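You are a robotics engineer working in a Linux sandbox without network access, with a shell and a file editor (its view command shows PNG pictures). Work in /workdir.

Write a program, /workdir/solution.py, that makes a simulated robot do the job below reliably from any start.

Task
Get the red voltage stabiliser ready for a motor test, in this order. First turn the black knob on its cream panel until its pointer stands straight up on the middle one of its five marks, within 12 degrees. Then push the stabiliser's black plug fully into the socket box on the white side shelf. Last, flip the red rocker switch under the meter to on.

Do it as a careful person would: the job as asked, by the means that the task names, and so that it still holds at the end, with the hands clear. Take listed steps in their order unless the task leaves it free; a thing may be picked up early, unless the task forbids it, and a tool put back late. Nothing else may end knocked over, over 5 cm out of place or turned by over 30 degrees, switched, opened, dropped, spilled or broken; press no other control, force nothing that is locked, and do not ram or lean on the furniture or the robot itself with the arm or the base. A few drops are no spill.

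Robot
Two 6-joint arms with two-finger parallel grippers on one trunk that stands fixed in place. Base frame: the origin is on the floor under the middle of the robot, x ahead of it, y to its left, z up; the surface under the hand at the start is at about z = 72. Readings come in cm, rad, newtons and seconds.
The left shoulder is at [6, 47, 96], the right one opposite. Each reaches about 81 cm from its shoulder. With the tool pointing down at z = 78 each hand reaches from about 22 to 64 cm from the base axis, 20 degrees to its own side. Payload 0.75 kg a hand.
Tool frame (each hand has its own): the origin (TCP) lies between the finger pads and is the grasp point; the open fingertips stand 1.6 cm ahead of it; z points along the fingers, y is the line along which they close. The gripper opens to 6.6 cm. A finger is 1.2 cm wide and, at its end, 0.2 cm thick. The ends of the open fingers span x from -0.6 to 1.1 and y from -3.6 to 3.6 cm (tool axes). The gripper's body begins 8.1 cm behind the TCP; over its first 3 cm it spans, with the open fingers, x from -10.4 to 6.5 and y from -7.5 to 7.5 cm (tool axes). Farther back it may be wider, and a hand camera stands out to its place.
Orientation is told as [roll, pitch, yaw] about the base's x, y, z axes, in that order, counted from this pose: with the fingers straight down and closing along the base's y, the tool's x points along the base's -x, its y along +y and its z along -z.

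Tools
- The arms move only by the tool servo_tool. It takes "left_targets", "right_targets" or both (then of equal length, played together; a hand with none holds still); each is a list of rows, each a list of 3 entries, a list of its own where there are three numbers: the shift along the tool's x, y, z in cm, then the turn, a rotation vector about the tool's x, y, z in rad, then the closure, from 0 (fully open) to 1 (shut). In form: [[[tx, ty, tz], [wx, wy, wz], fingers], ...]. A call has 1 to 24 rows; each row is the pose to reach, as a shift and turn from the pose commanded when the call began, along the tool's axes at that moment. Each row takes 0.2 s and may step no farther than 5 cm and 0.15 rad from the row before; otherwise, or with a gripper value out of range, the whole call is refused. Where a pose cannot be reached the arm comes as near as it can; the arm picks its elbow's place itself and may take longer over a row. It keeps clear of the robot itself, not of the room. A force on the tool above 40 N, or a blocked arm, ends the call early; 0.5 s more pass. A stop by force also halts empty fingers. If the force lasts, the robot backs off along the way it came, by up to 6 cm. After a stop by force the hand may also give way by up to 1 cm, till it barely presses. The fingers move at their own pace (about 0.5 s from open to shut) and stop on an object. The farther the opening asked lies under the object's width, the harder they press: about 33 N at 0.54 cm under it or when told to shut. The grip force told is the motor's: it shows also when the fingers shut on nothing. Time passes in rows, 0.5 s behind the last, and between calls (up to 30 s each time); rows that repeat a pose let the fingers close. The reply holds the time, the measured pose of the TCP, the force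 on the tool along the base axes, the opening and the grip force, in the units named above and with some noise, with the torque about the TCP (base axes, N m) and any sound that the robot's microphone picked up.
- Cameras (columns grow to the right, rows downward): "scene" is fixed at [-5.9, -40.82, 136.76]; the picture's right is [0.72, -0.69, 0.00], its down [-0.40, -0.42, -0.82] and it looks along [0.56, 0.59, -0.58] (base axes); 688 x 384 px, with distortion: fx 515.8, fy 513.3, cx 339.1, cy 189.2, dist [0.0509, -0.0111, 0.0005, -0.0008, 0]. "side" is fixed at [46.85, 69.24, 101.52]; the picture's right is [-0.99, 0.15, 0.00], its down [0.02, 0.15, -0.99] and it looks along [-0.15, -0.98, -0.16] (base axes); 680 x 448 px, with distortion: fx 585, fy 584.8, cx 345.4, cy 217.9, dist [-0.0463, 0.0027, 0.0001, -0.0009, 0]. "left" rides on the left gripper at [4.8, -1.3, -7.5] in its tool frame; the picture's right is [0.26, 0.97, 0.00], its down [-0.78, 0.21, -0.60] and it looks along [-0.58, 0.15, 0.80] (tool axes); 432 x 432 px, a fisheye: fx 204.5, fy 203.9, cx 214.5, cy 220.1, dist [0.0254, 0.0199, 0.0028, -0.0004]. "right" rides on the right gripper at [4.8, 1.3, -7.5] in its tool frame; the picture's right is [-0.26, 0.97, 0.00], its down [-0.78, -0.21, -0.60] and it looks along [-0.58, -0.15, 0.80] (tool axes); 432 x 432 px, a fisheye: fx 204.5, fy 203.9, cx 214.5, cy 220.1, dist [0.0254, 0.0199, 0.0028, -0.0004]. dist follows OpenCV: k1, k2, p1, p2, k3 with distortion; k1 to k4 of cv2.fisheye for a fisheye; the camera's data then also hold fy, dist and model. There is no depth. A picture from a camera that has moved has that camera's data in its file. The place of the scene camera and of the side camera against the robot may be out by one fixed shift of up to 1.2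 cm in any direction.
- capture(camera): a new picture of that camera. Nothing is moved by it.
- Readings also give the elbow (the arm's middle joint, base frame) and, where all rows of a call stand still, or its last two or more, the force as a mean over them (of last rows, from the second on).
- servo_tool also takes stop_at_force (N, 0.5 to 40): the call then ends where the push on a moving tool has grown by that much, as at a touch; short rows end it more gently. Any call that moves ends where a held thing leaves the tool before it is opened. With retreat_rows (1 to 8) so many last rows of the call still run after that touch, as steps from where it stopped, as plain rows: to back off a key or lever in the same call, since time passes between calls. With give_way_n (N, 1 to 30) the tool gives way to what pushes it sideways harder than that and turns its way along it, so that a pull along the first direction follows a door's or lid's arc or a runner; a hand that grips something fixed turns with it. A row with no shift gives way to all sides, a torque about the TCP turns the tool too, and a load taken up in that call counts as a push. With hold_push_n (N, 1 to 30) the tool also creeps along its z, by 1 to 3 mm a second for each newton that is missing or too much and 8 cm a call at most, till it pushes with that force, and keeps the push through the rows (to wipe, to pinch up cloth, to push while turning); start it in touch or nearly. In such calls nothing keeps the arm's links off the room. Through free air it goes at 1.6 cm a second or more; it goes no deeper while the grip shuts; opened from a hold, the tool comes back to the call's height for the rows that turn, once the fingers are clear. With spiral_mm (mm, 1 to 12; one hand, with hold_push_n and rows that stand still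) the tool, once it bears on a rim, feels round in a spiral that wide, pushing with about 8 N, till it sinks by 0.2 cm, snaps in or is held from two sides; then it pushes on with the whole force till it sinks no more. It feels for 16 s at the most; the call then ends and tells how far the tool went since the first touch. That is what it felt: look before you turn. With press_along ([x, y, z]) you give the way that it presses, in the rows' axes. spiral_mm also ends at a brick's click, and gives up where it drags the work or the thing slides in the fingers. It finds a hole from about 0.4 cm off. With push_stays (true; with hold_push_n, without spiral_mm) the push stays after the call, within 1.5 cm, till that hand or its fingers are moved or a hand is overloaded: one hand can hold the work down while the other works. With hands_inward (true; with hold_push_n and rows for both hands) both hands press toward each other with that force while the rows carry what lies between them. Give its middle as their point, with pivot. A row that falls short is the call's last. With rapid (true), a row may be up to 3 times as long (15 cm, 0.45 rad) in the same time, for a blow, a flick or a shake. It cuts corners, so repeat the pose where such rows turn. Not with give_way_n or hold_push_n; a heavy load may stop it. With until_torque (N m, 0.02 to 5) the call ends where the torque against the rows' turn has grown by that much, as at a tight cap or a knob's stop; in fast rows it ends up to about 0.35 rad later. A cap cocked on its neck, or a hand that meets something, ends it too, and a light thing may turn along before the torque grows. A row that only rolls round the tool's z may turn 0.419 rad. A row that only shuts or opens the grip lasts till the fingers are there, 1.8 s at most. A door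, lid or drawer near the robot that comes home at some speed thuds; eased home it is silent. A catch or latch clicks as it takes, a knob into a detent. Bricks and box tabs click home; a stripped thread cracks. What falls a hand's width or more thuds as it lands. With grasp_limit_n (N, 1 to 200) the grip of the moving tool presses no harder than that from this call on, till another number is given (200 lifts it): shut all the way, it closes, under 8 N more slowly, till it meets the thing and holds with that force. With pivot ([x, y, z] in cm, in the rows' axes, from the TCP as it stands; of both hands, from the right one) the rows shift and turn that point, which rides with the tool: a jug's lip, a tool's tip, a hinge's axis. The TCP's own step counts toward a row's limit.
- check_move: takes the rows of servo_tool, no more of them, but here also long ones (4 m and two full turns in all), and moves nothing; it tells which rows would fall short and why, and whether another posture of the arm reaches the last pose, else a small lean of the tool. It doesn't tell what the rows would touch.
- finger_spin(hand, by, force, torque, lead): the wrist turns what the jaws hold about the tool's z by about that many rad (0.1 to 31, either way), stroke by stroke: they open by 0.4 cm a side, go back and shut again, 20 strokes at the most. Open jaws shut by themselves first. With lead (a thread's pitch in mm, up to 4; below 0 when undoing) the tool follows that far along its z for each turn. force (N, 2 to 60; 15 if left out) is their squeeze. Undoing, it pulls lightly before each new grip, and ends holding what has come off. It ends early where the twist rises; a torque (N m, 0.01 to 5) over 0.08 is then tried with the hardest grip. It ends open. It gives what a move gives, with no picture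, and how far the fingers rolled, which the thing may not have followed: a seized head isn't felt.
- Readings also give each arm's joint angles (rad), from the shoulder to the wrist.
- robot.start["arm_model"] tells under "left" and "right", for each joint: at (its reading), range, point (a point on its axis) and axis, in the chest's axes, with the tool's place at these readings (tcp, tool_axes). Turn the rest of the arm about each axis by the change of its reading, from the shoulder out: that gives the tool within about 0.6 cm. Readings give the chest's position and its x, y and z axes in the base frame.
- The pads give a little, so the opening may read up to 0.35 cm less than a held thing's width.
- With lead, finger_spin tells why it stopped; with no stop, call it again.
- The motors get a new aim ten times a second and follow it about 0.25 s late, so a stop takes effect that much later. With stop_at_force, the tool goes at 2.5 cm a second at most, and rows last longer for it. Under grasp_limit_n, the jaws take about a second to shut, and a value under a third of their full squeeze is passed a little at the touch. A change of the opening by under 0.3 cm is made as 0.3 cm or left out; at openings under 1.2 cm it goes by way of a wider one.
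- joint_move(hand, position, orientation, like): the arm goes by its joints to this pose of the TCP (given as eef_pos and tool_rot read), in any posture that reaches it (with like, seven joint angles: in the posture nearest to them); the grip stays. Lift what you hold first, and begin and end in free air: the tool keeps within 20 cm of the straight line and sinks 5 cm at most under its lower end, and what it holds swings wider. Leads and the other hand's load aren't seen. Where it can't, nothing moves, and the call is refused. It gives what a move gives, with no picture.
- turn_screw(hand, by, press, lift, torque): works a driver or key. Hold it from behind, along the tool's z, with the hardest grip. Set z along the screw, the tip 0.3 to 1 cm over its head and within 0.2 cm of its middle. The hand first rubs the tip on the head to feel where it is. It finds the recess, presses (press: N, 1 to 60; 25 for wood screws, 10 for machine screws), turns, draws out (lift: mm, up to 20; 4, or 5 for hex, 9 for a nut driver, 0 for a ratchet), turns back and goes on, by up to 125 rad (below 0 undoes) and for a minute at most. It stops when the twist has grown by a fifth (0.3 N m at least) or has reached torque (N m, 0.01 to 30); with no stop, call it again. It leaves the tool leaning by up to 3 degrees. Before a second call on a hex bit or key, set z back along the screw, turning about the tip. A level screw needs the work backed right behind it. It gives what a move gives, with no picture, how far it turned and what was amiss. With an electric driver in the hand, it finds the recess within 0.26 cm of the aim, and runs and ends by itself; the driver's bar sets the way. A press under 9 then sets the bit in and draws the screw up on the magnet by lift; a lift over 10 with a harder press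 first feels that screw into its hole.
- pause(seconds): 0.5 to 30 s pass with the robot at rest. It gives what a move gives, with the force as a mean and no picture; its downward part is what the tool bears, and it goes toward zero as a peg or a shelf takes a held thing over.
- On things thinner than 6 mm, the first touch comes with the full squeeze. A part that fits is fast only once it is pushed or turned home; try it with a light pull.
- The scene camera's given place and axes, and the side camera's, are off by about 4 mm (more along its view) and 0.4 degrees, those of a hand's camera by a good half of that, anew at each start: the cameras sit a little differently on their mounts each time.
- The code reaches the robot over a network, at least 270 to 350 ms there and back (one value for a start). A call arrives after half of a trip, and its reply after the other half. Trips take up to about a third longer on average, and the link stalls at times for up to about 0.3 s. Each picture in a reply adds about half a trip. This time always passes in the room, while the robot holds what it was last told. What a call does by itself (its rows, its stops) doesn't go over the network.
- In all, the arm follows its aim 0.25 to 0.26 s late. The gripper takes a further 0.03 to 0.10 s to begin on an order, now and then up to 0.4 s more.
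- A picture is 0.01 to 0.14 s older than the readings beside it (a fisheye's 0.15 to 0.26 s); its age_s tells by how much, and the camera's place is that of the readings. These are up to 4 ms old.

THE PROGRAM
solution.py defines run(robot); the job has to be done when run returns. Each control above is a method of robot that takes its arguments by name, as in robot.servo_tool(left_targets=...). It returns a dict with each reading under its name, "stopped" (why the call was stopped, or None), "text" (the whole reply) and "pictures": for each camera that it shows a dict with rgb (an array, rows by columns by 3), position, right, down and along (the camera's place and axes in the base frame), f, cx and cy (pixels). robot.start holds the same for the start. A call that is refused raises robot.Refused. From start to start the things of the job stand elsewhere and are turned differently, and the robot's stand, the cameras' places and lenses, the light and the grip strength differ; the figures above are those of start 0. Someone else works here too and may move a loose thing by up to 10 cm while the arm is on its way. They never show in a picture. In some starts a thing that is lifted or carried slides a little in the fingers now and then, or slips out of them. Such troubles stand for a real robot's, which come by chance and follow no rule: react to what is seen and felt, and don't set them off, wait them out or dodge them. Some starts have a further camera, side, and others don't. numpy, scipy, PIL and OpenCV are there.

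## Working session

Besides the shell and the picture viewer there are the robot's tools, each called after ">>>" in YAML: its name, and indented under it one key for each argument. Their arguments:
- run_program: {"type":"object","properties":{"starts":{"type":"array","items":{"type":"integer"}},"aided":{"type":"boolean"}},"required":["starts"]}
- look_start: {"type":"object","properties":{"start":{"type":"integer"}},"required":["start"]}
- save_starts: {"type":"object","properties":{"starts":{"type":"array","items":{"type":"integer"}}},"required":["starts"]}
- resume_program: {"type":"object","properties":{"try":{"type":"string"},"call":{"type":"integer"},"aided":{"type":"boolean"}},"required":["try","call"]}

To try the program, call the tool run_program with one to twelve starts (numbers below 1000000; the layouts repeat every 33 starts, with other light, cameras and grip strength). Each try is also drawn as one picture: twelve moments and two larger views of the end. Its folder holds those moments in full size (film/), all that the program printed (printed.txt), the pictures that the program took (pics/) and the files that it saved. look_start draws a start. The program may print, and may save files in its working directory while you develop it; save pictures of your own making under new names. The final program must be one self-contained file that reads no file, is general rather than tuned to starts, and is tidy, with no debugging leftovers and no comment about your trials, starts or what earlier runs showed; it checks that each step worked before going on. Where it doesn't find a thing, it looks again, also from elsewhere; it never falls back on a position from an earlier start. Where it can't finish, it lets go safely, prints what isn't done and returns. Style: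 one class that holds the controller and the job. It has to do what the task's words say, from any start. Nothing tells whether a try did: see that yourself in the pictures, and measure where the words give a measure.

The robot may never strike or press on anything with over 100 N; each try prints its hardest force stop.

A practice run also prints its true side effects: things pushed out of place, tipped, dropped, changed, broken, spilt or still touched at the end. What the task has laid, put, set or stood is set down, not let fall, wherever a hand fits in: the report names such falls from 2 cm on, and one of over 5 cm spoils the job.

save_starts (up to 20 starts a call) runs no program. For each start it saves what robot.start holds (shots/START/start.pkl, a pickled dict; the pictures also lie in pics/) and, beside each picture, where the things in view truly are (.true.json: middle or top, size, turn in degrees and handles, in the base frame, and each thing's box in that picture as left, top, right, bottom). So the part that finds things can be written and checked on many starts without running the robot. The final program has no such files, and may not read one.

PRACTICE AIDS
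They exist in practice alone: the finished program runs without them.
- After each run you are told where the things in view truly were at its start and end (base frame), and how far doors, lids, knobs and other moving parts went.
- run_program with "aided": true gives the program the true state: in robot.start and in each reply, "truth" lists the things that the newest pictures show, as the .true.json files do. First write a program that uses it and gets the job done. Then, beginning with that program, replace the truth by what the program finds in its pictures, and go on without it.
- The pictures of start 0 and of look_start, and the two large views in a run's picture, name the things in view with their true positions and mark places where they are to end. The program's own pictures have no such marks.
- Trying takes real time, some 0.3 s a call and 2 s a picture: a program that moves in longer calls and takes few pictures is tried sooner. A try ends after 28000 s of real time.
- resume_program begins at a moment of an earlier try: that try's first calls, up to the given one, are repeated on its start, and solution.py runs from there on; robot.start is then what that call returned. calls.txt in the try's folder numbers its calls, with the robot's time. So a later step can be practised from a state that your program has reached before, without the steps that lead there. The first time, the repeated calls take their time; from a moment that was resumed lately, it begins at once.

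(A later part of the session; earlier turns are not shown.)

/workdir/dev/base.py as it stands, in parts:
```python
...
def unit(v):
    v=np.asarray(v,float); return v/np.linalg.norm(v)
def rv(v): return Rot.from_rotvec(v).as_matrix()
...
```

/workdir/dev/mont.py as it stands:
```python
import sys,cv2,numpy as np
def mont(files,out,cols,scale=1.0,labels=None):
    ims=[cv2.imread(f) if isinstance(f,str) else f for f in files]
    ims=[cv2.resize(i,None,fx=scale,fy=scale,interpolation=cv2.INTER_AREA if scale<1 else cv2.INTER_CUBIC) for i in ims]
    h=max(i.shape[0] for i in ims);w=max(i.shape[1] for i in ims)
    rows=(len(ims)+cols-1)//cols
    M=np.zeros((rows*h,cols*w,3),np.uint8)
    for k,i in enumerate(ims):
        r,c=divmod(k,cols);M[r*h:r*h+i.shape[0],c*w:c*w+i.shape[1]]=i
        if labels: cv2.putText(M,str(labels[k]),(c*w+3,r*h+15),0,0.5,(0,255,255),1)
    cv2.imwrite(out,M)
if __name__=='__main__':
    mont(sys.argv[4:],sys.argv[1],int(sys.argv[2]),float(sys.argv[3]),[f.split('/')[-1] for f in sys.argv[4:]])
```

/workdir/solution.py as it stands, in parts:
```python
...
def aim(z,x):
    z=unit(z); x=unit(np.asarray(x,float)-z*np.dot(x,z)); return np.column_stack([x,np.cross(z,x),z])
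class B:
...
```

View /workdir/dev/m.png

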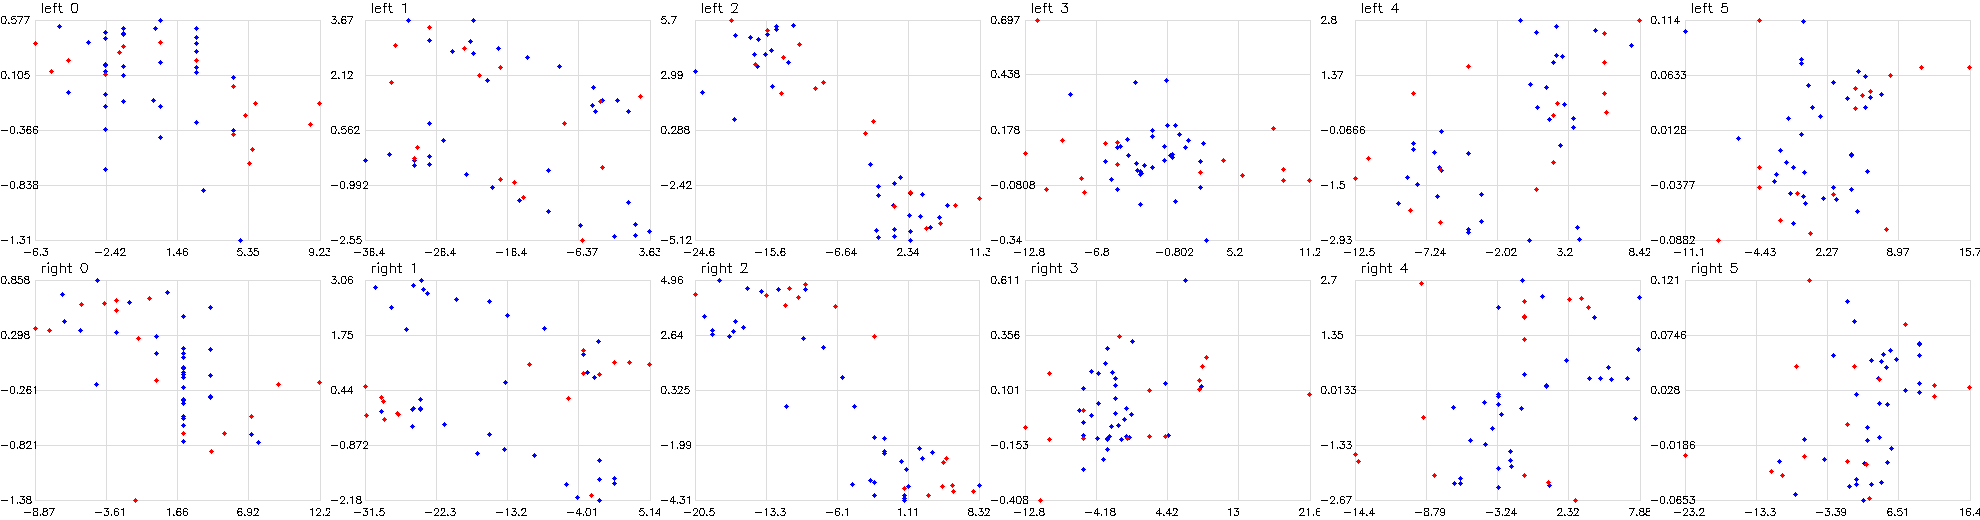

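```bash
cd /workdir; cat > dev/cam.py <<'E'
def campose(pic):
    U,_,V=np.linalg.svd(np.column_stack([pic['right'],pic['down'],pic['along']])); return np.array(pic['position'],float),U@V
def lens(pic,X):
    d=pic.get('dist',np.zeros(5)); x,y,z=X[...,0],X[...,1],X[...,2]
    if pic.get('model')=='fisheye':
        r=np.maximum(np.hypot(x,y),1e-9); t=np.arctan2(r,z); s=t*t
        k=t*(1+s*(d[0]+s*(d[1]+s*(d[2]+s*d[3]))))/r; u,v=x*k,y*k
    else:
        z=np.maximum(z,1e-3); x,y=x/z,y/z; s=np.minimum(x*x+y*y,1.5); k=1+s*(d[0]+s*(d[1]+s*d[4]))
        u=x*k+2*d[2]*x*y+d[3]*(s+2*x*x); v=y*k+d[2]*(s+2*y*y)+2*d[3]*x*y
    return np.stack([pic['f']*u+pic['cx'],pic.get('fy',pic['f'])*v+pic['cy']],-1)
def rays(pic,uv):
    K=np.array([[pic['f'],0,pic['cx']],[0,pic['fy'],pic['cy']],[0,0,1]]); uv=np.asarray(uv,float).reshape(-1,1,2)
    f=cv2.fisheye.undistortPoints if pic['model']=='fisheye' else cv2.undistortPoints
    n=f(uv,K,np.array(pic['dist'],float)).reshape(-1,2); n=np.c_[n,np.ones(len(n))]; return n/np.linalg.norm(n,axis=1)[:,None]
def crop(pic,x0,y0,x1,y1,k=5,grid=10,gain=1.):
    im=cv2.cvtColor(pic['rgb'],cv2.COLOR_RGB2BGR)
    M=np.array([[k,0,-x0*k],[0,k,-y0*k]],float)
    im=cv2.warpAffine(im,M,((x1-x0)*k,(y1-y0)*k),flags=cv2.INTER_CUBIC); im=np.clip(im*gain,0,255).astype(np.uint8)
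    if grid:
        for x in range(-(-x0//grid)*grid,x1,grid):
            cv2.line(im,((x-x0)*k,0),((x-x0)*k,6),(0,255,255)); 
            if x%(2*grid)==0: cv2.putText(im,str(x),((x-x0)*k-10,18),0,.35,(0,255,255))
        for y in range(-(-y0//grid)*grid,y1,grid):
            cv2.line(im,(0,(y-y0)*k),(6,(y-y0)*k),(0,255,255))
            if y%(2*grid)==0: cv2.putText(im,str(y),(8,(y-y0)*k+4),0,.35,(0,255,255))
    return im
E
cat > dev/a3.py <<'E'
exec(open('dev/base.py').read()); exec(open('dev/cam.py').read())
from mont import mont
import json,glob
L=pickle.load(open('runs/003_start0/log.pkl','rb')); P=[l[2] for l in L if l[2] is not None]
mont([crop(P[9],110,40,350,260,4,gain=1.4),crop(P[10],90,60,380,330,4,gain=1.4)],'dev/m.png',2)
A=[]
for s in range(33):
    T={}
    for f in glob.glob(f'shots/{s}/pics/*.true.json'):
        for t in json.load(open(f))['things']: T[t['name']]=t
    v=T['voltage stabiliser']; a=np.radians(v['yaw']); R=rv([0,0,a]); c=np.array(v['centre']); c[2]=72
    A.append([R.T@(np.array(x)-c) for x in (T['boost knob']['pivot'],T['boost knob']['centre'],T['boost knob']['handles'][0],T['stabiliser switch']['pivot'],T['stabiliser switch']['centre'],T['stabiliser switch']['handles'][0],T['socket']['centre'])])
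A=np.unique(np.round(A,2),axis=0); print(len(A)); print(A.mean(0).round(2)); print(A.std(0).round(2))
E
python3 dev/a3.py
```

```text
8
[[-4.25 14.57  7.6 ]
 [-4.23 15.44  7.6 ]
 [-4.25 15.96  7.6 ]
 [ 7.38 14.66  3.7 ]
 [ 7.36 14.96  3.6 ]
 [ 7.35 15.51  4.3 ]
 [24.18 22.06  0.5 ]]
[[0.02 0.04 0.  ]
 [0.03 0.06 0.  ]
 [0.03 0.04 0.  ]
 [0.03 0.05 0.  ]
 [0.05 0.05 0.  ]
 [0.03 0.03 0.  ]
 [0.03 0.03 0.  ]]
```

View /workdir/dev/m.png

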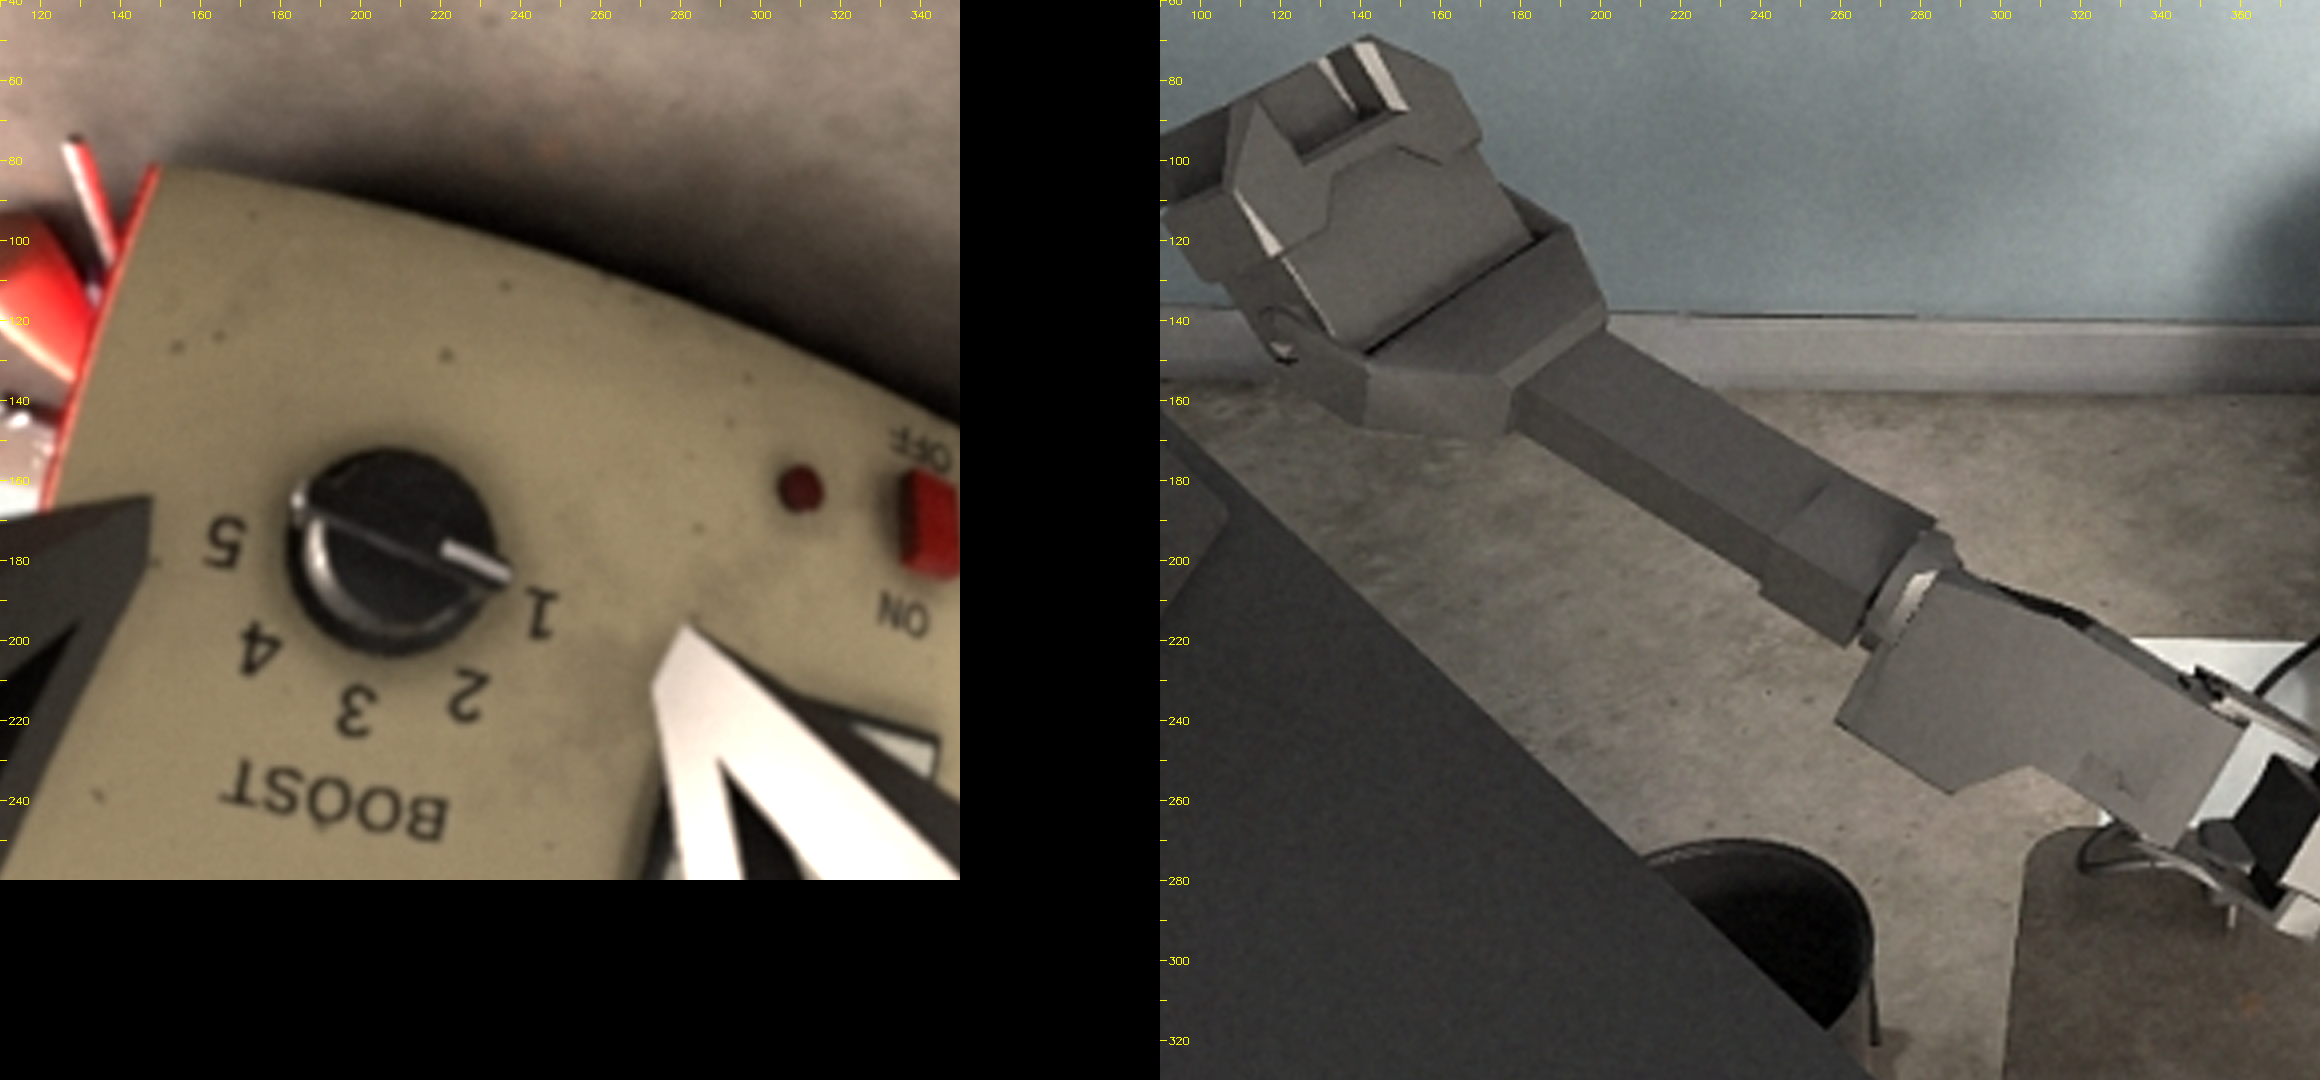

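```bash
cd /workdir; cat > dev/a4.py <<'E'
exec(open('dev/base.py').read()); exec(open('dev/cam.py').read())
st=pickle.load(open('shots/0/start.pkl','rb'))['pictures']
def ray(c,uv):
    p,R=campose(st[c]); return p,rays(st[c],uv)@R.T
def hit(c,uv,z):
    p,d=ray(c,uv); return p+d*((z-p[2])/d[:,2])[:,None]
def plane(c,uv):
    p,d=ray(c,uv); n=unit(np.cross(d[0],d[1])); return n,n@p
def at(pl,axis,val):
    A=np.array([pl[0][0],pl[1][0],np.eye(3)[axis]]); return np.linalg.solve(A,[pl[0][1],pl[1][1],val])
pl=[plane('scene',[(418,0),(401,205)]),plane('side',[(73,0),(100,400)])]
for z in (72,80,100): print('pipe',at(pl,2,z).round(1), rv([0,0,np.radians(45)]).T@(at(pl,2,z)-[57.3,6.4,0]))
pl=[plane('scene',[(91,171),(325,383)]),plane('side',[(388,203),(680,385)])]
for y in (-50,0,50): print('plate top edge',at(pl,1,y).round(1))
x=at(pl,1,0)[0]
p,d=ray('side',[(388,230),(500,318),(388,203)]); print(p+d*((x-p[0])/d[:,0])[:,None])
print('table corner',hit('scene',[(308,268),(300,350),(440,270)],72).round(1))
E
python3 dev/a4.py
```

```text
pipe [62.7 12.3 72. ] [ 8.02434178  0.38759732 72.        ]
pipe [62.7 12.4 80. ] [ 8.04161508  0.42125415 80.        ]
pipe [ 62.7  12.5 100. ] [  8.08479832   0.50539621 100.        ]
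plate top edge [ 18.1 -50.   84.7]
plate top edge [17.6  0.  83.9]
plate top edge [17.1 50.  83.1]
[[ 17.60636611 -57.61714981  78.34780183]
 [ 17.60636611   4.1792818   78.2556574 ]
 [ 17.60636611 -57.92573436  84.44803012]]
table corner [[36.6 11.7 72. ]
 [24.2 -0.8 72. ]
 [53.2 -4.9 72. ]]
```

```bash
cd /workdir; mkdir -p src; cat > src/00_head.py <<'E'
"""Set the stabiliser's knob, plug the stabiliser in and switch it on.

Lengths are in cm and angles in rad. A pose is a 4 x 4 matrix; world poses are in the base frame.
"""
import itertools

import cv2
import numpy as np
from scipy.spatial.transform import Rotation

UP = np.array([0.0, 0.0, 1.0])
HANDS = ("left", "right")
TOOL_DOWN = np.diag([-1.0, 1.0, -1.0])
DEG = np.pi / 180


def unit(v):
    v = np.asarray(v, float)
    return v / np.maximum(np.linalg.norm(v, axis=-1, keepdims=True), 1e-12)


def pose(shift=(0, 0, 0), turn=(0, 0, 0)):
    """A pose from a shift and a rotation vector or matrix."""
    turn = np.asarray(turn, float)
    T = np.eye(4)
    T[:3, :3] = turn if turn.ndim == 2 else cv2.Rodrigues(turn)[0]
    T[:3, 3] = shift
    return T


def inv(T):
    return pose(-T[:3, :3].T @ T[:3, 3], T[:3, :3].T)


def rotvec(T):
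    return Rotation.from_matrix(T[:3, :3]).as_rotvec()


def apply(T, points):
    return np.asarray(points, float) @ T[:3, :3].T + T[:3, 3]


def facing(place, z, x):
    """The pose at `place` with this z axis and its x axis as near to `x` as can be."""
    z = unit(z)
    x = unit(np.asarray(x, float) - z * np.dot(x, z))
    return pose(place, np.column_stack([x, np.cross(z, x), z]))


def blend(A, B, t):
    step = inv(A) @ B
    return A @ pose(t * step[:3, 3], t * rotvec(step))


def gap(A, B):
    """Distance and angle between two poses."""
    return np.linalg.norm(A[:3, 3] - B[:3, 3]), np.linalg.norm(rotvec(inv(A) @ B))


def box_distance(points, T, low, high):
    local = apply(inv(T), points)
    out = np.maximum(np.asarray(low) - local, local - np.asarray(high))
    return np.linalg.norm(np.maximum(out, 0), axis=-1) + np.minimum(out.max(-1), 0)

E
cat > dev/core0.py <<'E'
class Core:
    def __init__(self, robot):
        self.robot=robot; self.now=robot.start; self.grip={h:0. for h in HANDS}
        self.arm={}
        for h in HANDS:
            m=robot.start['arm_model'][h]; J=[0,1,3,4,5,6]
            pt=np.array(m['point'])+robot.start['chest position']; ax=np.array(m['axis']); tcp=np.array(m['tcp'])+robot.start['chest position']
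            sign=np.sign([ax[0,2],1,1,ax[4]@(pt[5]-pt[3]),1,ax[6]@(tcp-pt[5])])
            up=pt[3]-pt[1]; heading=sign[0]*m['at'][0]
            self.arm[h]=dict(sign=sign,shoulder=pt[1],links=[np.linalg.norm(v) for v in (up,pt[5]-pt[3],tcp-pt[5])],
                crook=np.arctan2(up[0]*np.cos(heading)+up[1]*np.sin(heading),up[2])-m['at'][1],range=np.sort(np.array(m['range'])[J]*sign[:,None],1))
        self.aim={h:self.tool(h) for h in HANDS}; self.log=[]; self.truth={}; self.take(robot.start,'start')
        self.obst=[]
    def take(self,rep,tag,**extra):
        if 'clock' in rep: self.now=rep
        for t in rep.get('truth') or []: self.truth[t['name']]=t
        self.log.append(dict(tag=tag,now={k:v for k,v in self.now.items() if k not in('pictures','truth','arm_model')},aim=dict(self.aim),truth=rep.get('truth'),**extra)); return rep
    def tool(self,h): return pose(self.now[h+'_eef_pos'],Rotation.from_euler('xyz',self.now[h+'_tool_rot']).as_matrix()@TOOL_DOWN)
    def joints(self,h): return np.delete(self.now[h+'_joint angles'],2)*self.arm[h]['sign']
    def chain(self,h,q):
        a=self.arm[h]; q=np.atleast_2d(q); l1,l2,l3=a['links']
        def reach(t): return np.column_stack([np.sin(t)*np.cos(q[:,0]),np.sin(t)*np.sin(q[:,0]),np.cos(t)])
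        elbow=a['shoulder']+l1*reach(q[:,1]+a['crook']); wrist=elbow+l2*reach(q[:,1]+q[:,2])
        R=(Rotation.from_euler('ZY',np.column_stack([q[:,0],q[:,1]+q[:,2]]))*Rotation.from_euler('ZYZ',q[:,3:])).as_matrix()
        T=np.tile(np.eye(4),(len(q),1,1)); T[:,:3,:3]=R; T[:,:3,3]=wrist+l3*R[:,:,2]
        return T,elbow,wrist
    def solve(self,h,T,margin=0.):
        a=self.arm[h]; l1,l2,l3=a['links']; w=T[:3,3]-l3*T[:3,2]-a['shoulder']; d=np.linalg.norm(w)
        if not 15<d<l1+l2-.05: return None
        upper=np.arctan2(np.hypot(w[0],w[1]),w[2])-np.arccos((l1*l1+d*d-l2*l2)/(2*l1*d))
        fore=upper+np.pi-np.arccos((l1*l1+l2*l2-d*d)/(2*l1*l2)); heading=np.arctan2(w[1],w[0])
        M=(pose(turn=UP*heading)@pose(turn=(0,fore,0)))[:3,:3].T@T[:3,:3]
        q=np.array([heading,upper-a['crook'],fore-upper+a['crook'],np.arctan2(M[1,2],M[0,2]),np.arccos(np.clip(M[2,2],-1,1)),np.arctan2(M[2,1],-M[2,0])])
        return q if self.slack(h,q)>=margin else None
    def slack(self,h,q):
        a=self.arm[h]; return min((q-a['range'][:,0]).min(),(a['range'][:,1]-q).min(),q[4]-.15,(q[2]-a['crook']-.15)/2)
    def balls(self,h,q,opening=6.6):
        T,e,w=self.chain(h,q); o=opening/2
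        L=[(x,s*(o+y),z,r) for s in(-1,1) for x,y,z,r in((.25,.1,1.1,.5),(0,.3,-.8,1.0),(-1,.6,-3.3,1.2),(1,.6,-3.3,1.2),(-1.8,1,-5.8,1.4),(1.8,1,-5.8,1.4))]
        L+=[(x,y,-9.6,1.6) for x in(-1.8,1.8) for y in(-6.2,-3,0,3,6.2)]+[(5,-1.3 if h=='left' else 1.3,-8.3,1.7),(0,0,-13,3.5),(0,0,-17,3.3),(-5,0,-13,2)]
        L+=[(x,y,z,1.5) for y in(-1.1,1.1) for x,z in((-9,-10.3),(-7,-9.6),(-8.6,-12.5))]
        L=np.array(L); P=np.einsum('nij,kj->nki',T[:,:3,:3],L[:,:3])+T[:,None,:3,3]
        t=np.linspace(0,1,7)[None,:,None]; s=self.arm[h]['shoulder']
        return np.concatenate([P,e[:,None]+t*(w-e)[:,None],(s+t*(e-s)[:,None])[:,3:]],1),np.r_[L[:,3],np.full(11,3.5)]
    def clearance(self,h,q,opening=6.6,skip=()):
        P,r=self.balls(h,q,opening); d=np.full(P.shape[:2],99.)
        for name,T,lo,hi in self.obst:
            if name not in skip: d=np.minimum(d,box_distance(P,T,lo,hi))
        o=HANDS[h=='left']; Q,ro=self.balls(o,self.joints(o))
        d=np.minimum(d,(np.linalg.norm(P[:,:,None]-Q[0],axis=-1)-ro).min(-1)-1)
        return (d-r).min(1)
    def send(self,h,poses,hold=2,tag='move',**kw):
        poses=list(poses)+[poses[-1]]*hold
        for i in range(0,len(poses),24):
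            part=poses[i:i+24]; back=inv(self.aim[h])
            rows=[[(back@T)[:3,3].tolist(),rotvec(back@T).tolist(),self.grip[h]] for T in part]
            q0=self.joints(h)
            rep=self.robot.servo_tool(**{h+'_targets':rows},**kw); self.aim[h]=part[-1]
            self.take(rep,tag,h=h,q0=q0,path=[self.solve(h,T,-1) for T in part])
            if rep['stopped']: print('STOPPED',rep['stopped']); self.aim[h]=self.tool(h); break
        return rep
    def between(self,h,qa,qb,step=3.,turn=.12):
        T=self.chain(h,np.linspace(qa,qb,11))[0]; g=np.array([gap(a,b) for a,b in zip(T,T[1:])]).max(0)*10
        n=int(max(g[0]/step,g[1]/turn,np.abs(qb-qa).max()/.2))+1
        return np.linspace(qa,qb,n+1)[1:]
    def route(self,h,goal,want=2.5):
        qa=self.joints(h); ends=self.clearance(h,[qa,goal]); rng=np.random.default_rng(0)
        def ok(stops):
            path=np.vstack([self.between(h,a,b) for a,b in zip(stops,stops[1:])]); P=self.chain(h,path)[0][:,:3,3]
            need=np.minimum(want,np.minimum(ends[0]-.3+.15*np.linalg.norm(P-self.tool(h)[:3,3],axis=1),ends[1]-.3+.15*np.linalg.norm(P-P[-1],axis=1)))
            return path if (self.clearance(h,path)>=need).all() else None
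        def lifted(q,back,up):
            T=self.chain(h,q)[0][0]; return self.solve(h,pose(UP*up)@T@pose((0,0,-back)),.03)
        opts=[(0,0),(6,0),(4,5),(0,10),(6,12)]
        for a,b in sorted(itertools.product(opts,opts),key=lambda ab:np.sum(ab)):
            stops=[qa,lifted(qa,*a) if any(a) else None,lifted(goal,*b) if any(b) else None,goal]
            path=ok([s for s in stops if s is not None])
            if path is not None: return path
        for i in range(200):
            via=(qa+goal)/2+rng.normal(size=6)*.35
            if self.slack(h,via)<.05: continue
            path=ok([s for s in (qa,lifted(qa,5,2),via,lifted(goal,5,2),goal) if s is not None])
            if path is not None: return path
    def travel(self,h,T,clear=2.):
        q=self.solve(h,T,.04)
        if q is None: print('no ik',h,T[:3,3].round(1)); return False
        c=self.clearance(h,q)[0]
        if c<clear: print('no room',h,T[:3,3].round(1),round(c,1)); return False
        path=self.route(h,q)
        if path is None: print('no route'); return False
        rep=self.send(h,self.chain(h,path)[0]); 
        if gap(self.tool(h),T)[0]>2.5: print('FAR',gap(self.tool(h),T),rep['text'][-300:])
        return True
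    def look(self,c,tag=''):
        rep=self.robot.capture(camera=c); pic=dict(rep['pictures'][c]); self.take(rep,'look',cam=c,what=tag,pic=pic); return pic
    def know(self):
        T=self.truth; v=T['voltage stabiliser']; a=v['yaw']*DEG; n=np.array([-np.sin(a),np.cos(a),0])
        self.panel=facing(np.r_[v['centre'][:2],72]+14.55*n,n,np.cross(UP,n))
        self.socket=pose(np.r_[T['socket']['centre'][:2],73.4],UP*T['socket']['yaw']*DEG)
        p=T['stabiliser plug']; self.plug=pose(np.r_[p['centre'][:2],75],UP*p['yaw']*DEG)@pose((0,1.05,0))
        I=np.eye(4)
        self.obst=[('table',I,(-99,-199,0),(199,199,72)),('trunk',I,(-20,-58,78),(17.6,58,84)),('box',self.panel,(-10.8,0,-30),(10.8,17.2,0.3)),('knob',self.panel,(2.4,5.8,0),(6.1,9.4,2.4)),
            ('socket',self.socket,(-5,-5,-9),(5,5,0)),('pipe',self.socket,(7.1,-1,-9),(9.1,1,150)),('plug',self.plug,(-1.7,-4,-3),(1.7,1.2,1.1))]
E
cat > dev/e3.py <<'E'
import pickle
def run(robot):
    c=Core(robot); c.know()
    try:
        def park(h):
            s=1 if h=='left' else -1
            c.travel(h,facing((27,38*s,103),(.3,0,-1),(-1,0,0)),1)
        def view(h,F,at,pit,az,dist,tag,roll=0):
            z=np.array([np.cos(az)*np.cos(pit),np.sin(az)*np.cos(pit),-np.sin(pit)])
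            T=facing(apply(F,at)-dist*z,z,(-np.cos(az),-np.sin(az),-.2))@pose(turn=UP*roll)
            if c.travel(h,T): c.look(h,tag)
        az=np.arctan2(-c.panel[1,2],-c.panel[0,2])
        park('left')
        for at,pit,da,dist in (((0,8,0),45,0,16),((0,8,0),40,20,12),((4,7,2),35,0,5),((4,7,2),35,35,5),((4,8,3),60,50,7),((4,8,3),40,70,7),((-4,8,3),45,25,8),((-7,5,2),40,20,6),((4,9,6),75,60,6),((4,9,6),80,90,6)):
            view('right',c.panel,at,pit*DEG,az+da*DEG,dist,'panel')
        view('right',c.plug,(0,0,0),70*DEG,.9,8,'plug');view('right',c.plug,(0,0,0),50*DEG,.9,6,'plug')
        park('right')
        for at,pit,da,dist in (((0,8,0),45,0,16),((4,7,2),35,-20,6),((-7,5,2),40,0,6),((-3,7,2),45,-35,8)):
            view('left',c.panel,at,pit*DEG,az+da*DEG,dist,'panel')
        a=np.arctan2(c.socket[1,3]-47,c.socket[0,3]-6)
        for at,pit,da,dist in (((0,0,6),65,0,8),((0,0,4),55,0,4),((0,0,5),55,-20,1),((0,0,5),55,20,1),((0,0,5),45,0,0),((0,0,4),62,0,0)):
            view('left',c.socket,at,pit*DEG,a+da*DEG,dist,'socket')
        a=np.arctan2(c.plug[1,3]-47,c.plug[0,3]-6)
        for pit,da,dist in ((85,0,12),(80,0,6),(55,0,6),(55,40,5.5),(55,-40,5.5),(55,80,5.5),(55,-80,5.5),(40,0,6),(65,20,5)):
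            view('left',c.plug,(0,0,0),pit*DEG,a+da*DEG,dist,'plug')
    finally:
        pickle.dump(c.log,open('log.pkl','wb'))
E
cat src/00_head.py dev/core0.py dev/e3.py > solution.py
cat > dev/t1.py <<'E'
exec(open('src/00_head.py').read()); exec(open('dev/core0.py').read())
import pickle,json,glob,warnings
def load(s):
    st=pickle.load(open(f'shots/{s}/start.pkl','rb')); st['truth']=[t for f in glob.glob(f'shots/{s}/pics/*.true.json') for t in json.load(open(f))['things']]
    class R: start=st
    c=Core(R); c.know(); return c
if __name__=='__main__':
  c=load(0)
  for h in HANDS: print(c.arm[h],gap(c.chain(h,c.joints(h))[0][0],c.tool(h)),c.solve(h,c.tool(h))-c.joints(h))
  for s in range(33):
    c=load(s); out=''
    for h in HANDS: c.now[h+'_joint angles']=np.insert(c.solve(h,facing((27,38*(1 if h=='left' else -1),103),(.3,0,-1),(-1,0,0)))*c.arm[h]['sign'],2,0)
    def test(T,skip):
        q=c.solve('left',T,0.05)
        return '  -  ' if q is None else '%5.1f'%c.clearance('left',q,5.,skip)[0]
    for tilt in (20,28,35,45):
        out+=' |'
        for flip in (0,np.pi):
            G=pose(turn=UP*(flip+np.pi/2))@pose(turn=(0,-tilt*DEG,0))@pose((0,0,-.3),TOOL_DOWN)
            out+=test(c.plug@G,('plug','table'))
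        out+=' s'+test(c.socket@pose((0,0,1.1),UP*np.pi)@pose(turn=UP*np.pi/2)@pose(turn=(0,-tilt*DEG,0))@pose((0,0,-.3),TOOL_DOWN),('plug','table','socket'))
    print('%2d'%s,out)
E
python3 dev/t1.py
```

```text
{'sign': array([-1.,  1.,  1., -1.,  1., -1.]), 'shoulder': array([ 5.99, 47.02, 96.01]), 'links': [np.float64(30.587502349816013), np.float64(29.9989833161059), np.float64(19.97210554748799)], 'crook': np.float64(0.19601764018335271), 'range': array([[-3.05433,  3.05433],
       [-1.81514,  1.22173],
       [ 0.03491,  3.10669],
       [-3.05433,  3.05433],
       [-1.8326 ,  2.19911],
       [-3.05433,  3.05433]])} (np.float64(0.06066446421514732), np.float64(0.0024072507565867456)) [-0.00070967  0.00222685 -0.00168885  0.00024605  0.00160893  0.00032139]
{'sign': array([1., 1., 1., 1., 1., 1.]), 'shoulder': array([  5.99, -46.98,  96.01]), 'links': [np.float64(30.58716233977909), np.float64(29.992522401425322), np.float64(19.981233695645525)], 'crook': np.float64(0.19600670249081645), 'range': array([[-3.05433,  3.05433],
       [-1.81514,  1.22173],
       [ 0.03491,  3.10669],
       [-3.05433,  3.05433],
       [-1.8326 ,  2.19911],
       [-3.05433,  3.05433]])} (np.float64(0.05326839634110529), np.float64(0.0023503038436685627)) [-9.33227732e-05  6.33832594e-04 -1.44760908e-03 -1.25504943e-03
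 -2.15802429e-04  1.77587111e-03]
 0  |  8.5  -   s  -   |  8.5  -   s  0.4 |  8.4  -   s  1.4 |  8.3  -   s  -  
 1  | -0.5  -   s -0.6 |  1.1  -   s  0.4 |  2.6  -   s  1.4 |  -    -   s  -  
 2  |  8.8  5.8 s -0.6 |  -    4.9 s  0.4 |  -    4.1 s  1.4 |  -    1.9 s  2.5
 3  |  -    -   s  -   |  -    -   s  0.4 |  -    -   s  1.4 |  -    -   s  2.5
 4  |  9.4 10.5 s  -   |  9.2 10.8 s  0.4 |  -   10.7 s  1.4 |  -   10.6 s  -  
 5  |  -    -   s -0.6 |  -    -   s  0.4 |  1.3  -   s  1.4 |  1.9  -   s  -  
 6  |  2.0  -   s -0.6 |  2.7  -   s  0.4 |  3.3  -   s  1.4 |  4.2  -   s  -  
 7  |  5.9  -   s -0.6 |  6.6  -   s  0.4 |  7.1  -   s  1.4 |  7.9  -   s  -  
 8  | -0.6  -   s -0.6 |  1.2  -   s  0.4 |  2.8  -   s  1.4 |  -    -   s  -  
 9  |  -    -   s  -   |  5.5  -   s  0.4 |  6.9  -   s  1.4 |  7.4  -   s  -  
10  |  -    3.2 s -0.6 |  -    4.7 s  0.4 |  -    6.0 s  1.4 |  -    6.9 s  -  
11  |  6.2  8.1 s -0.6 |  5.7  7.8 s  0.4 |  -    6.2 s  1.4 |  -    3.0 s  -  
12  |  4.9  -   s -0.6 |  4.5  -   s  0.4 |  -    -   s  1.4 |  -    -   s  -  
13  |  9.1  4.9 s  -   | 10.3  -   s  0.4 | 11.1  -   s  1.4 | 11.5  -   s  2.5
14  |  -    -   s -0.6 |  -    -   s  0.4 |  1.9  -   s  1.4 |  3.5  -   s  -  
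15  |  -    5.3 s -0.6 |  -    6.7 s  0.4 |  -    8.0 s  1.4 |  -    8.9 s  -  
16  |  7.8  8.3 s -0.6 |  7.1  7.7 s  0.4 |  6.4  7.2 s  1.4 |  5.5  6.6 s  -  
17  |  2.7  0.8 s -0.6 |  1.0  0.1 s  -   | -1.2 -0.4 s  -   | -3.8  -   s -0.5
18  |  -    5.1 s -0.6 |  -    4.8 s  0.4 |  -    4.6 s  1.4 |  -    -   s  -  
19  |  5.0  -   s -0.6 |  5.6  -   s  0.4 |  6.1  -   s  1.4 |  6.7  -   s  2.5
20  |  -    -   s -0.6 |  -    3.9 s  0.4 |  -    4.3 s  1.4 |  -    4.7 s  -  
21  |  -    3.9 s  -   |  -    4.0 s  0.4 |  -    4.1 s  1.4 |  -    4.2 s  -  
22  |  -    7.3 s -0.6 |  -    7.1 s  0.4 |  -    7.0 s  1.4 |  -    6.8 s  -  
23  |  3.6  -   s -0.6 |  4.1  -   s  0.4 |  -    -   s  1.4 |  -    -   s  -  
24  |  9.3  6.1 s  -   | 10.9  5.2 s  0.4 | 10.4  4.5 s  1.4 |  9.4  2.3 s  -  
25  |  8.0  6.2 s -0.6 |  8.3  -   s  0.4 |  8.6  -   s  1.4 |  8.3  -   s  -  
26  |  6.9  -   s -0.6 |  7.2  -   s  0.4 |  7.2  -   s  1.4 |  7.3  -   s  -  
27  |  8.4  6.1 s -0.6 |  8.8  5.1 s  0.4 |  8.0  3.9 s  1.4 |  6.9  1.0 s  -  
28  |  -    5.4 s -0.6 |  -    6.6 s  0.4 |  -    7.4 s  1.4 |  -    8.1 s  -  
29  |  -    -   s -0.6 |  -    -   s  0.4 |  -    -   s  1.4 |  -    -   s  -  
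30  |  0.3  -   s -0.6 |  2.1  -   s  0.4 |  3.7  -   s  1.4 |  -    -   s  -  
31  |  8.4  5.3 s -0.6 |  -    4.6 s  0.4 |  -    3.9 s  1.4 |  -    1.2 s  -  
32  |  6.3  4.9 s -0.6 |  -    4.2 s  0.4 |  -    3.1 s  1.4 |  -    0.3 s  -  
```

>>> run_program:
  starts: [3,2]
  aided: true

```text
start 3: the program ran to its end; ended at 84 s after 43 calls; force stops 0; side effects: none; picture: runs/005_start3/film.png
truly, at the start (base frame, cm): boost knob middle [47.6, -16.1, 79.6], turned to 0.0 degrees (shut 0.0, open 160.0); stabiliser plug middle [39.3, -1.9, 74.0], turned 123.0 degrees; socket middle [60.8, 9.9, 72.5], turned 45.0 degrees; stabiliser switch middle [55.4, -7.5, 75.6], turned to -12.0 degrees (shut -12.0, open 12.0); voltage stabiliser middle [62.2, -22.8, 80.6], turned 50.0 degrees; purple slot pick middle [48.0, -26.6, 73.0], turned 140.0 degrees; bearing cup middle [45.5, -34.5, 72.8], turned 45.0 degrees; wooden tool handle middle [51.8, -32.6, 73.3], turned 146.0 degrees; stabiliser cord middle [59.9, 0.6, 72.3]; insulation film square middle [28.8, -35.8, 72.0], its own corners [[30.2, -36.8, 72.0], [29.8, -34.5, 72.0], [27.4, -34.9, 72.0], [27.8, -37.2, 72.0]], 100% lying open; insulation film square middle [30.9, -39.1, 72.0], its own corners [[31.1, -40.8, 72.0], [32.6, -39.0, 72.0], [30.8, -37.4, 72.0], [29.2, -39.2, 72.0]], 100% lying open; steel pin middle [48.6, -40.5, 72.1], turned 45.0 degrees; insulation film square middle [26.2, -38.4, 72.0], its own corners [[27.3, -39.7, 72.0], [27.6, -37.4, 72.0], [25.2, -37.1, 72.0], [24.9, -39.4, 72.0]], 100% lying open; insulation film square middle [28.4, -41.6, 72.0], its own corners [[28.0, -43.3, 72.0], [30.0, -42.1, 72.0], [28.7, -40.0, 72.0], [26.7, -41.2, 72.0]],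 100% lying open; insulation film square middle [23.7, -40.9, 72.0], its own corners [[24.3, -42.5, 72.0], [25.3, -40.4, 72.0], [23.1, -39.4, 72.0], [22.1, -41.5, 72.0]], 100% lying open; capacitor with a cream lead middle [59.3, -37.6, 73.5], turned 146.0 degrees
truly, at the end (base frame, cm): boost knob middle [47.6, -16.1, 79.6], turned to 0.0 degrees (shut 0.0, open 160.0); stabiliser plug middle [39.3, -1.9, 74.0], turned 123.0 degrees; socket middle [60.8, 9.9, 72.5], turned 45.0 degrees; stabiliser switch middle [55.4, -7.5, 75.6], turned to -12.0 degrees (shut -12.0, open 12.0); stabiliser cord middle [59.9, 0.6, 72.3]; purple slot pick middle [48.0, -26.6, 73.0], turned 140.0 degrees; insulation film square middle [26.2, -38.4, 72.0], its own corners [[27.3, -39.7, 72.0], [27.6, -37.4, 72.0], [25.2, -37.1, 72.0], [24.9, -39.4, 72.0]], 100% lying open; insulation film square middle [28.8, -35.8, 72.0], its own corners [[30.2, -36.8, 72.0], [29.8, -34.5, 72.0], [27.4, -34.9, 72.0], [27.8, -37.2, 72.0]], 100% lying open; insulation film square middle [30.9, -39.1, 72.0], its own corners [[31.1, -40.8, 72.0], [32.6, -39.0, 72.0], [30.8, -37.4, 72.0], [29.2, -39.2, 72.0]], 100% lying open; insulation film square middle [28.4, -41.6, 72.0], its own corners [[28.0, -43.3, 72.0], [30.0, -42.1, 72.0], [28.7, -40.0, 72.0], [26.7, -41.2, 72.0]], 100% lying open; insulation film square middle [23.7, -40.9, 72.0], its own corners [[24.3, -42.5, 72.0], [25.3, -40.4, 72.0], [23.1, -39.4, 72.0], [22.1, -41.5, 72.0]], 100% lying open; insulation film square middle [25.8, -44.2, 72.0], its own corners [[25.0, -45.7, 72.0], [27.2, -45.1, 72.0], [26.6, -42.7, 72.0], [24.4, -43.3, 72.0]], 100% lying open; ball bearing middle [21.2, -45.7, 72.5], turned 45.0 degrees; voltage stabiliser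 middle [62.2, -22.8, 80.6], turned 50.0 degrees; ball bearing middle [19.1, -49.5, 72.5], turned 45.0 degrees; bearing cup middle [45.5, -34.5, 72.8], turned 45.0 degrees
truly, parts that move: boost knob turns from 0 (shut) to 160 (open) degrees: 0 at the start, 0 to 0 on the way, 0 at the end; stabiliser switch turns from -12 (shut) to 12 (open) degrees: -12 at the start, -12 to -12 on the way, -12 at the end; lighter button slides from 0 (shut) to 4 (open) mm: -0 at the start, -0 to -0 on the way, -0 at the end; voltmeter needle turns from 0 (shut) to 90 (open) degrees: -0 at the start, -0 to -0 on the way, -0 at the end
no room right [ 42.9 -14.9  81.9] 2.0
no room right [ 42.7 -15.2  86.1] 1.3
no room right [ 41.5 -17.3  84.5] 0.4
no room right [ 43.2 -13.5  86.9] 0.8
no ik right [36.  -5.5 79.6]
no ik left [ 44.5 -11.   82.4]
no room left [60.5 10.4 79.2] 1.0
no ik left [60.8  9.9 78.4]
no room left [60.8  9.9 77.4] 1.8
no room left [38.8  0.7 79.5] 1.9
no ik left [35.9  1.4 78.9]

start 2: the program ran to its end; ended at 76 s after 37 calls; force stops 0; side effects: none; picture: runs/005_start2/film.png
truly, at the start (base frame, cm): boost knob middle [55.1, -7.7, 79.6], turned to 0.0 degrees (shut 0.0, open 160.0); stabiliser plug middle [33.2, 1.0, 74.0], turned 61.0 degrees; socket middle [46.0, 20.0, 72.5], turned 90.0 degrees; stabiliser switch middle [54.5, 3.9, 75.6], turned to -12.0 degrees (shut -12.0, open 12.0); stabiliser cord middle [51.7, 7.1, 75.2]; purple slot pick middle [62.7, -14.9, 73.0], turned -175.0 degrees; insulation film square middle [55.7, -35.0, 72.0], its own corners [[57.3, -34.7, 72.0], [55.4, -33.4, 72.0], [54.1, -35.3, 72.0], [56.0, -36.6, 72.0]], 100% lying open; voltage stabiliser middle [70.1, -2.2, 80.6], turned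 95.0 degrees; bearing cup middle [66.5, -22.2, 72.8], turned 90.0 degrees; insulation film square middle [55.7, -38.6, 72.0], its own corners [[57.4, -38.8, 72.0], [55.9, -37.0, 72.0], [54.0, -38.4, 72.0], [55.5, -40.2, 72.0]], 100% lying open; wooden tool handle middle [69.7, -16.4, 73.3], turned -169.0 degrees; insulation film square middle [59.5, -39.4, 72.0], its own corners [[60.4, -40.8, 72.0], [60.9, -38.5, 72.0], [58.6, -38.0, 72.0], [58.1, -40.2, 72.0]], 100% lying open; insulation film square middle [55.7, -42.2, 72.0], its own corners [[57.2, -42.8, 72.0], [56.4, -40.7, 72.0], [54.2, -41.6, 72.0], [55.0, -43.7, 72.0]], 100% lying open; insulation film square middle [59.5, -43.0, 72.0], its own corners [[60.0, -44.6, 72.0], [61.1, -42.6, 72.0], [59.0, -41.4, 72.0], [57.9, -43.4, 72.0]], 100% lying open; ball bearing middle [57.3, -47.3, 72.5], turned 90.0 degrees
truly, at the end (base frame, cm): boost knob middle [55.1, -7.7, 79.6], turned to 0.0 degrees (shut 0.0, open 160.0); stabiliser plug middle [33.3, 1.1, 74.0], turned 66.0 degrees; socket middle [46.0, 20.0, 72.5], turned 90.0 degrees; stabiliser switch middle [54.5, 3.9, 75.6], turned to -12.0 degrees (shut -12.0, open 12.0); stabiliser cord middle [51.9, 7.3, 75.1]; voltage stabiliser middle [70.1, -2.2, 80.6], turned 95.0 degrees; purple slot pick middle [62.7, -14.9, 73.0], turned -175.0 degrees; insulation film square middle [55.7, -38.6, 72.0], its own corners [[57.4, -38.8, 72.0], [55.9, -37.0, 72.0], [54.0, -38.4, 72.0], [55.5, -40.2, 72.0]], 100% lying open; insulation film square middle [55.7, -35.0, 72.0], its own corners [[57.3, -34.7, 72.0], [55.4, -33.4, 72.0], [54.1, -35.3, 72.0], [56.0, -36.6, 72.0]], 100% lying open; insulation film square middle [55.7, -42.2, 72.0], its own corners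 [[57.2, -42.8, 72.0], [56.4, -40.7, 72.0], [54.2, -41.6, 72.0], [55.0, -43.7, 72.0]], 100% lying open; ball bearing middle [57.3, -47.3, 72.5], turned 90.0 degrees; wooden tool handle middle [69.7, -16.4, 73.3], turned -169.0 degrees; bearing cup middle [66.5, -22.2, 72.8], turned 90.0 degrees
truly, parts that move: boost knob turns from 0 (shut) to 160 (open) degrees: 0 at the start, 0 to 0 on the way, 0 at the end; stabiliser switch turns from -12 (shut) to 12 (open) degrees: -12 at the start, -12 to -12 on the way, -12 at the end; lighter button slides from 0 (shut) to 4 (open) mm: -0 at the start, -0 to -0 on the way, -0 at the end; voltmeter needle turns from 0 (shut) to 90 (open) degrees: -0 at the start, -0 to -0 on the way, -0 at the end
no ik right [ 50.8 -10.3  81.9]
no room right [ 51.  -10.6  86.1] 1.3
no room right [ 51.6 -12.9  84.5] 0.4
no room right [50.1 -9.  86.9] 0.8
no ik right [29.9 -1.5 79.6]
no room left [43.2 21.9 86.7] -1.3
no ik left [44.1 21.3 80.7]
no room left [45.7 20.5 79.2] -1.2
no room left [45.4 20.1 79.2] 0.4
no ik left [46.  20.  78.4]
no ik left [46.  20.  77.4]
no ik left [30.6  4.5 79.9]
no room left [29.3  2.6 79.5] 1.2
no room left [34.7  3.5 79.5] 1.9
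no ik left [30.   5.5 78.9]
```

```bash
cd /workdir; cat > dev/lib.py <<'E'
exec(open('src/00_head.py').read()); exec(open('dev/core0.py').read()); exec(open('dev/cam.py').read())
import pickle,json,glob,sys
from mont import mont
def camT(pic): p,R=campose(pic); return pose(p,R)
def loadstart(s):
    st=pickle.load(open(f'shots/{s}/start.pkl','rb')); st['truth']=[t for f in glob.glob(f'shots/{s}/pics/*.true.json') for t in json.load(open(f))['things']]
    return st
def core(s):
    class R: start=loadstart(s)
    c=Core(R); c.know(); return c
def zoom(pic,uv,half,size=400,gain=1.3):
    k=size//(2*half); x,y=int(uv[0]),int(uv[1]); return crop(pic,x-half,y-half,x+half,y+half,k,gain=gain)
E
cat > dev/a5.py <<'E'
exec(open('dev/lib.py').read())
I=[];N=[]
for run,s in (('005_start3',3),('005_start2',2)):
    c=core(s); L=pickle.load(open(f'runs/{run}/log.pkl','rb'))
    for i,l in enumerate(L):
        if l['tag']=='look':
            print(run,i,l['cam'],l['what'],end='; ')
            if l['what']=='plug':
                uv=lens(l['pic'],apply(inv(camT(l['pic'])),c.plug[:3,3])); I.append(zoom(l['pic'],uv,45,360,1.6)); N.append(f'  {s}:{i}')
mont(I,'dev/m.png',5,1,N)
E
python3 dev/a5.py
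```

```text
005_start3 3 right panel; 005_start3 5 right panel; 005_start3 7 right panel; 005_start3 9 right panel; 005_start3 11 right panel; 005_start3 13 right panel; 005_start3 15 right plug; 005_start3 18 left panel; 005_start3 20 left panel; 005_start3 22 left panel; 005_start3 24 left socket; 005_start3 26 left socket; 005_start3 28 left socket; 005_start3 30 left plug; 005_start3 32 left plug; 005_start3 34 left plug; 005_start3 36 left plug; 005_start3 38 left plug; 005_start3 41 left plug; 005_start3 43 left plug; 005_start2 4 right panel; 005_start2 6 right panel; 005_start2 8 right panel; 005_start2 10 right panel; 005_start2 12 right panel; 005_start2 14 right panel; 005_start2 16 right plug; 005_start2 20 left panel; 005_start2 22 left panel; 005_start2 24 left panel; 005_start2 26 left panel; 005_start2 28 left plug; 005_start2 30 left plug; 005_start2 32 left plug; 005_start2 35 left plug; 005_start2 37 left plug; 
```

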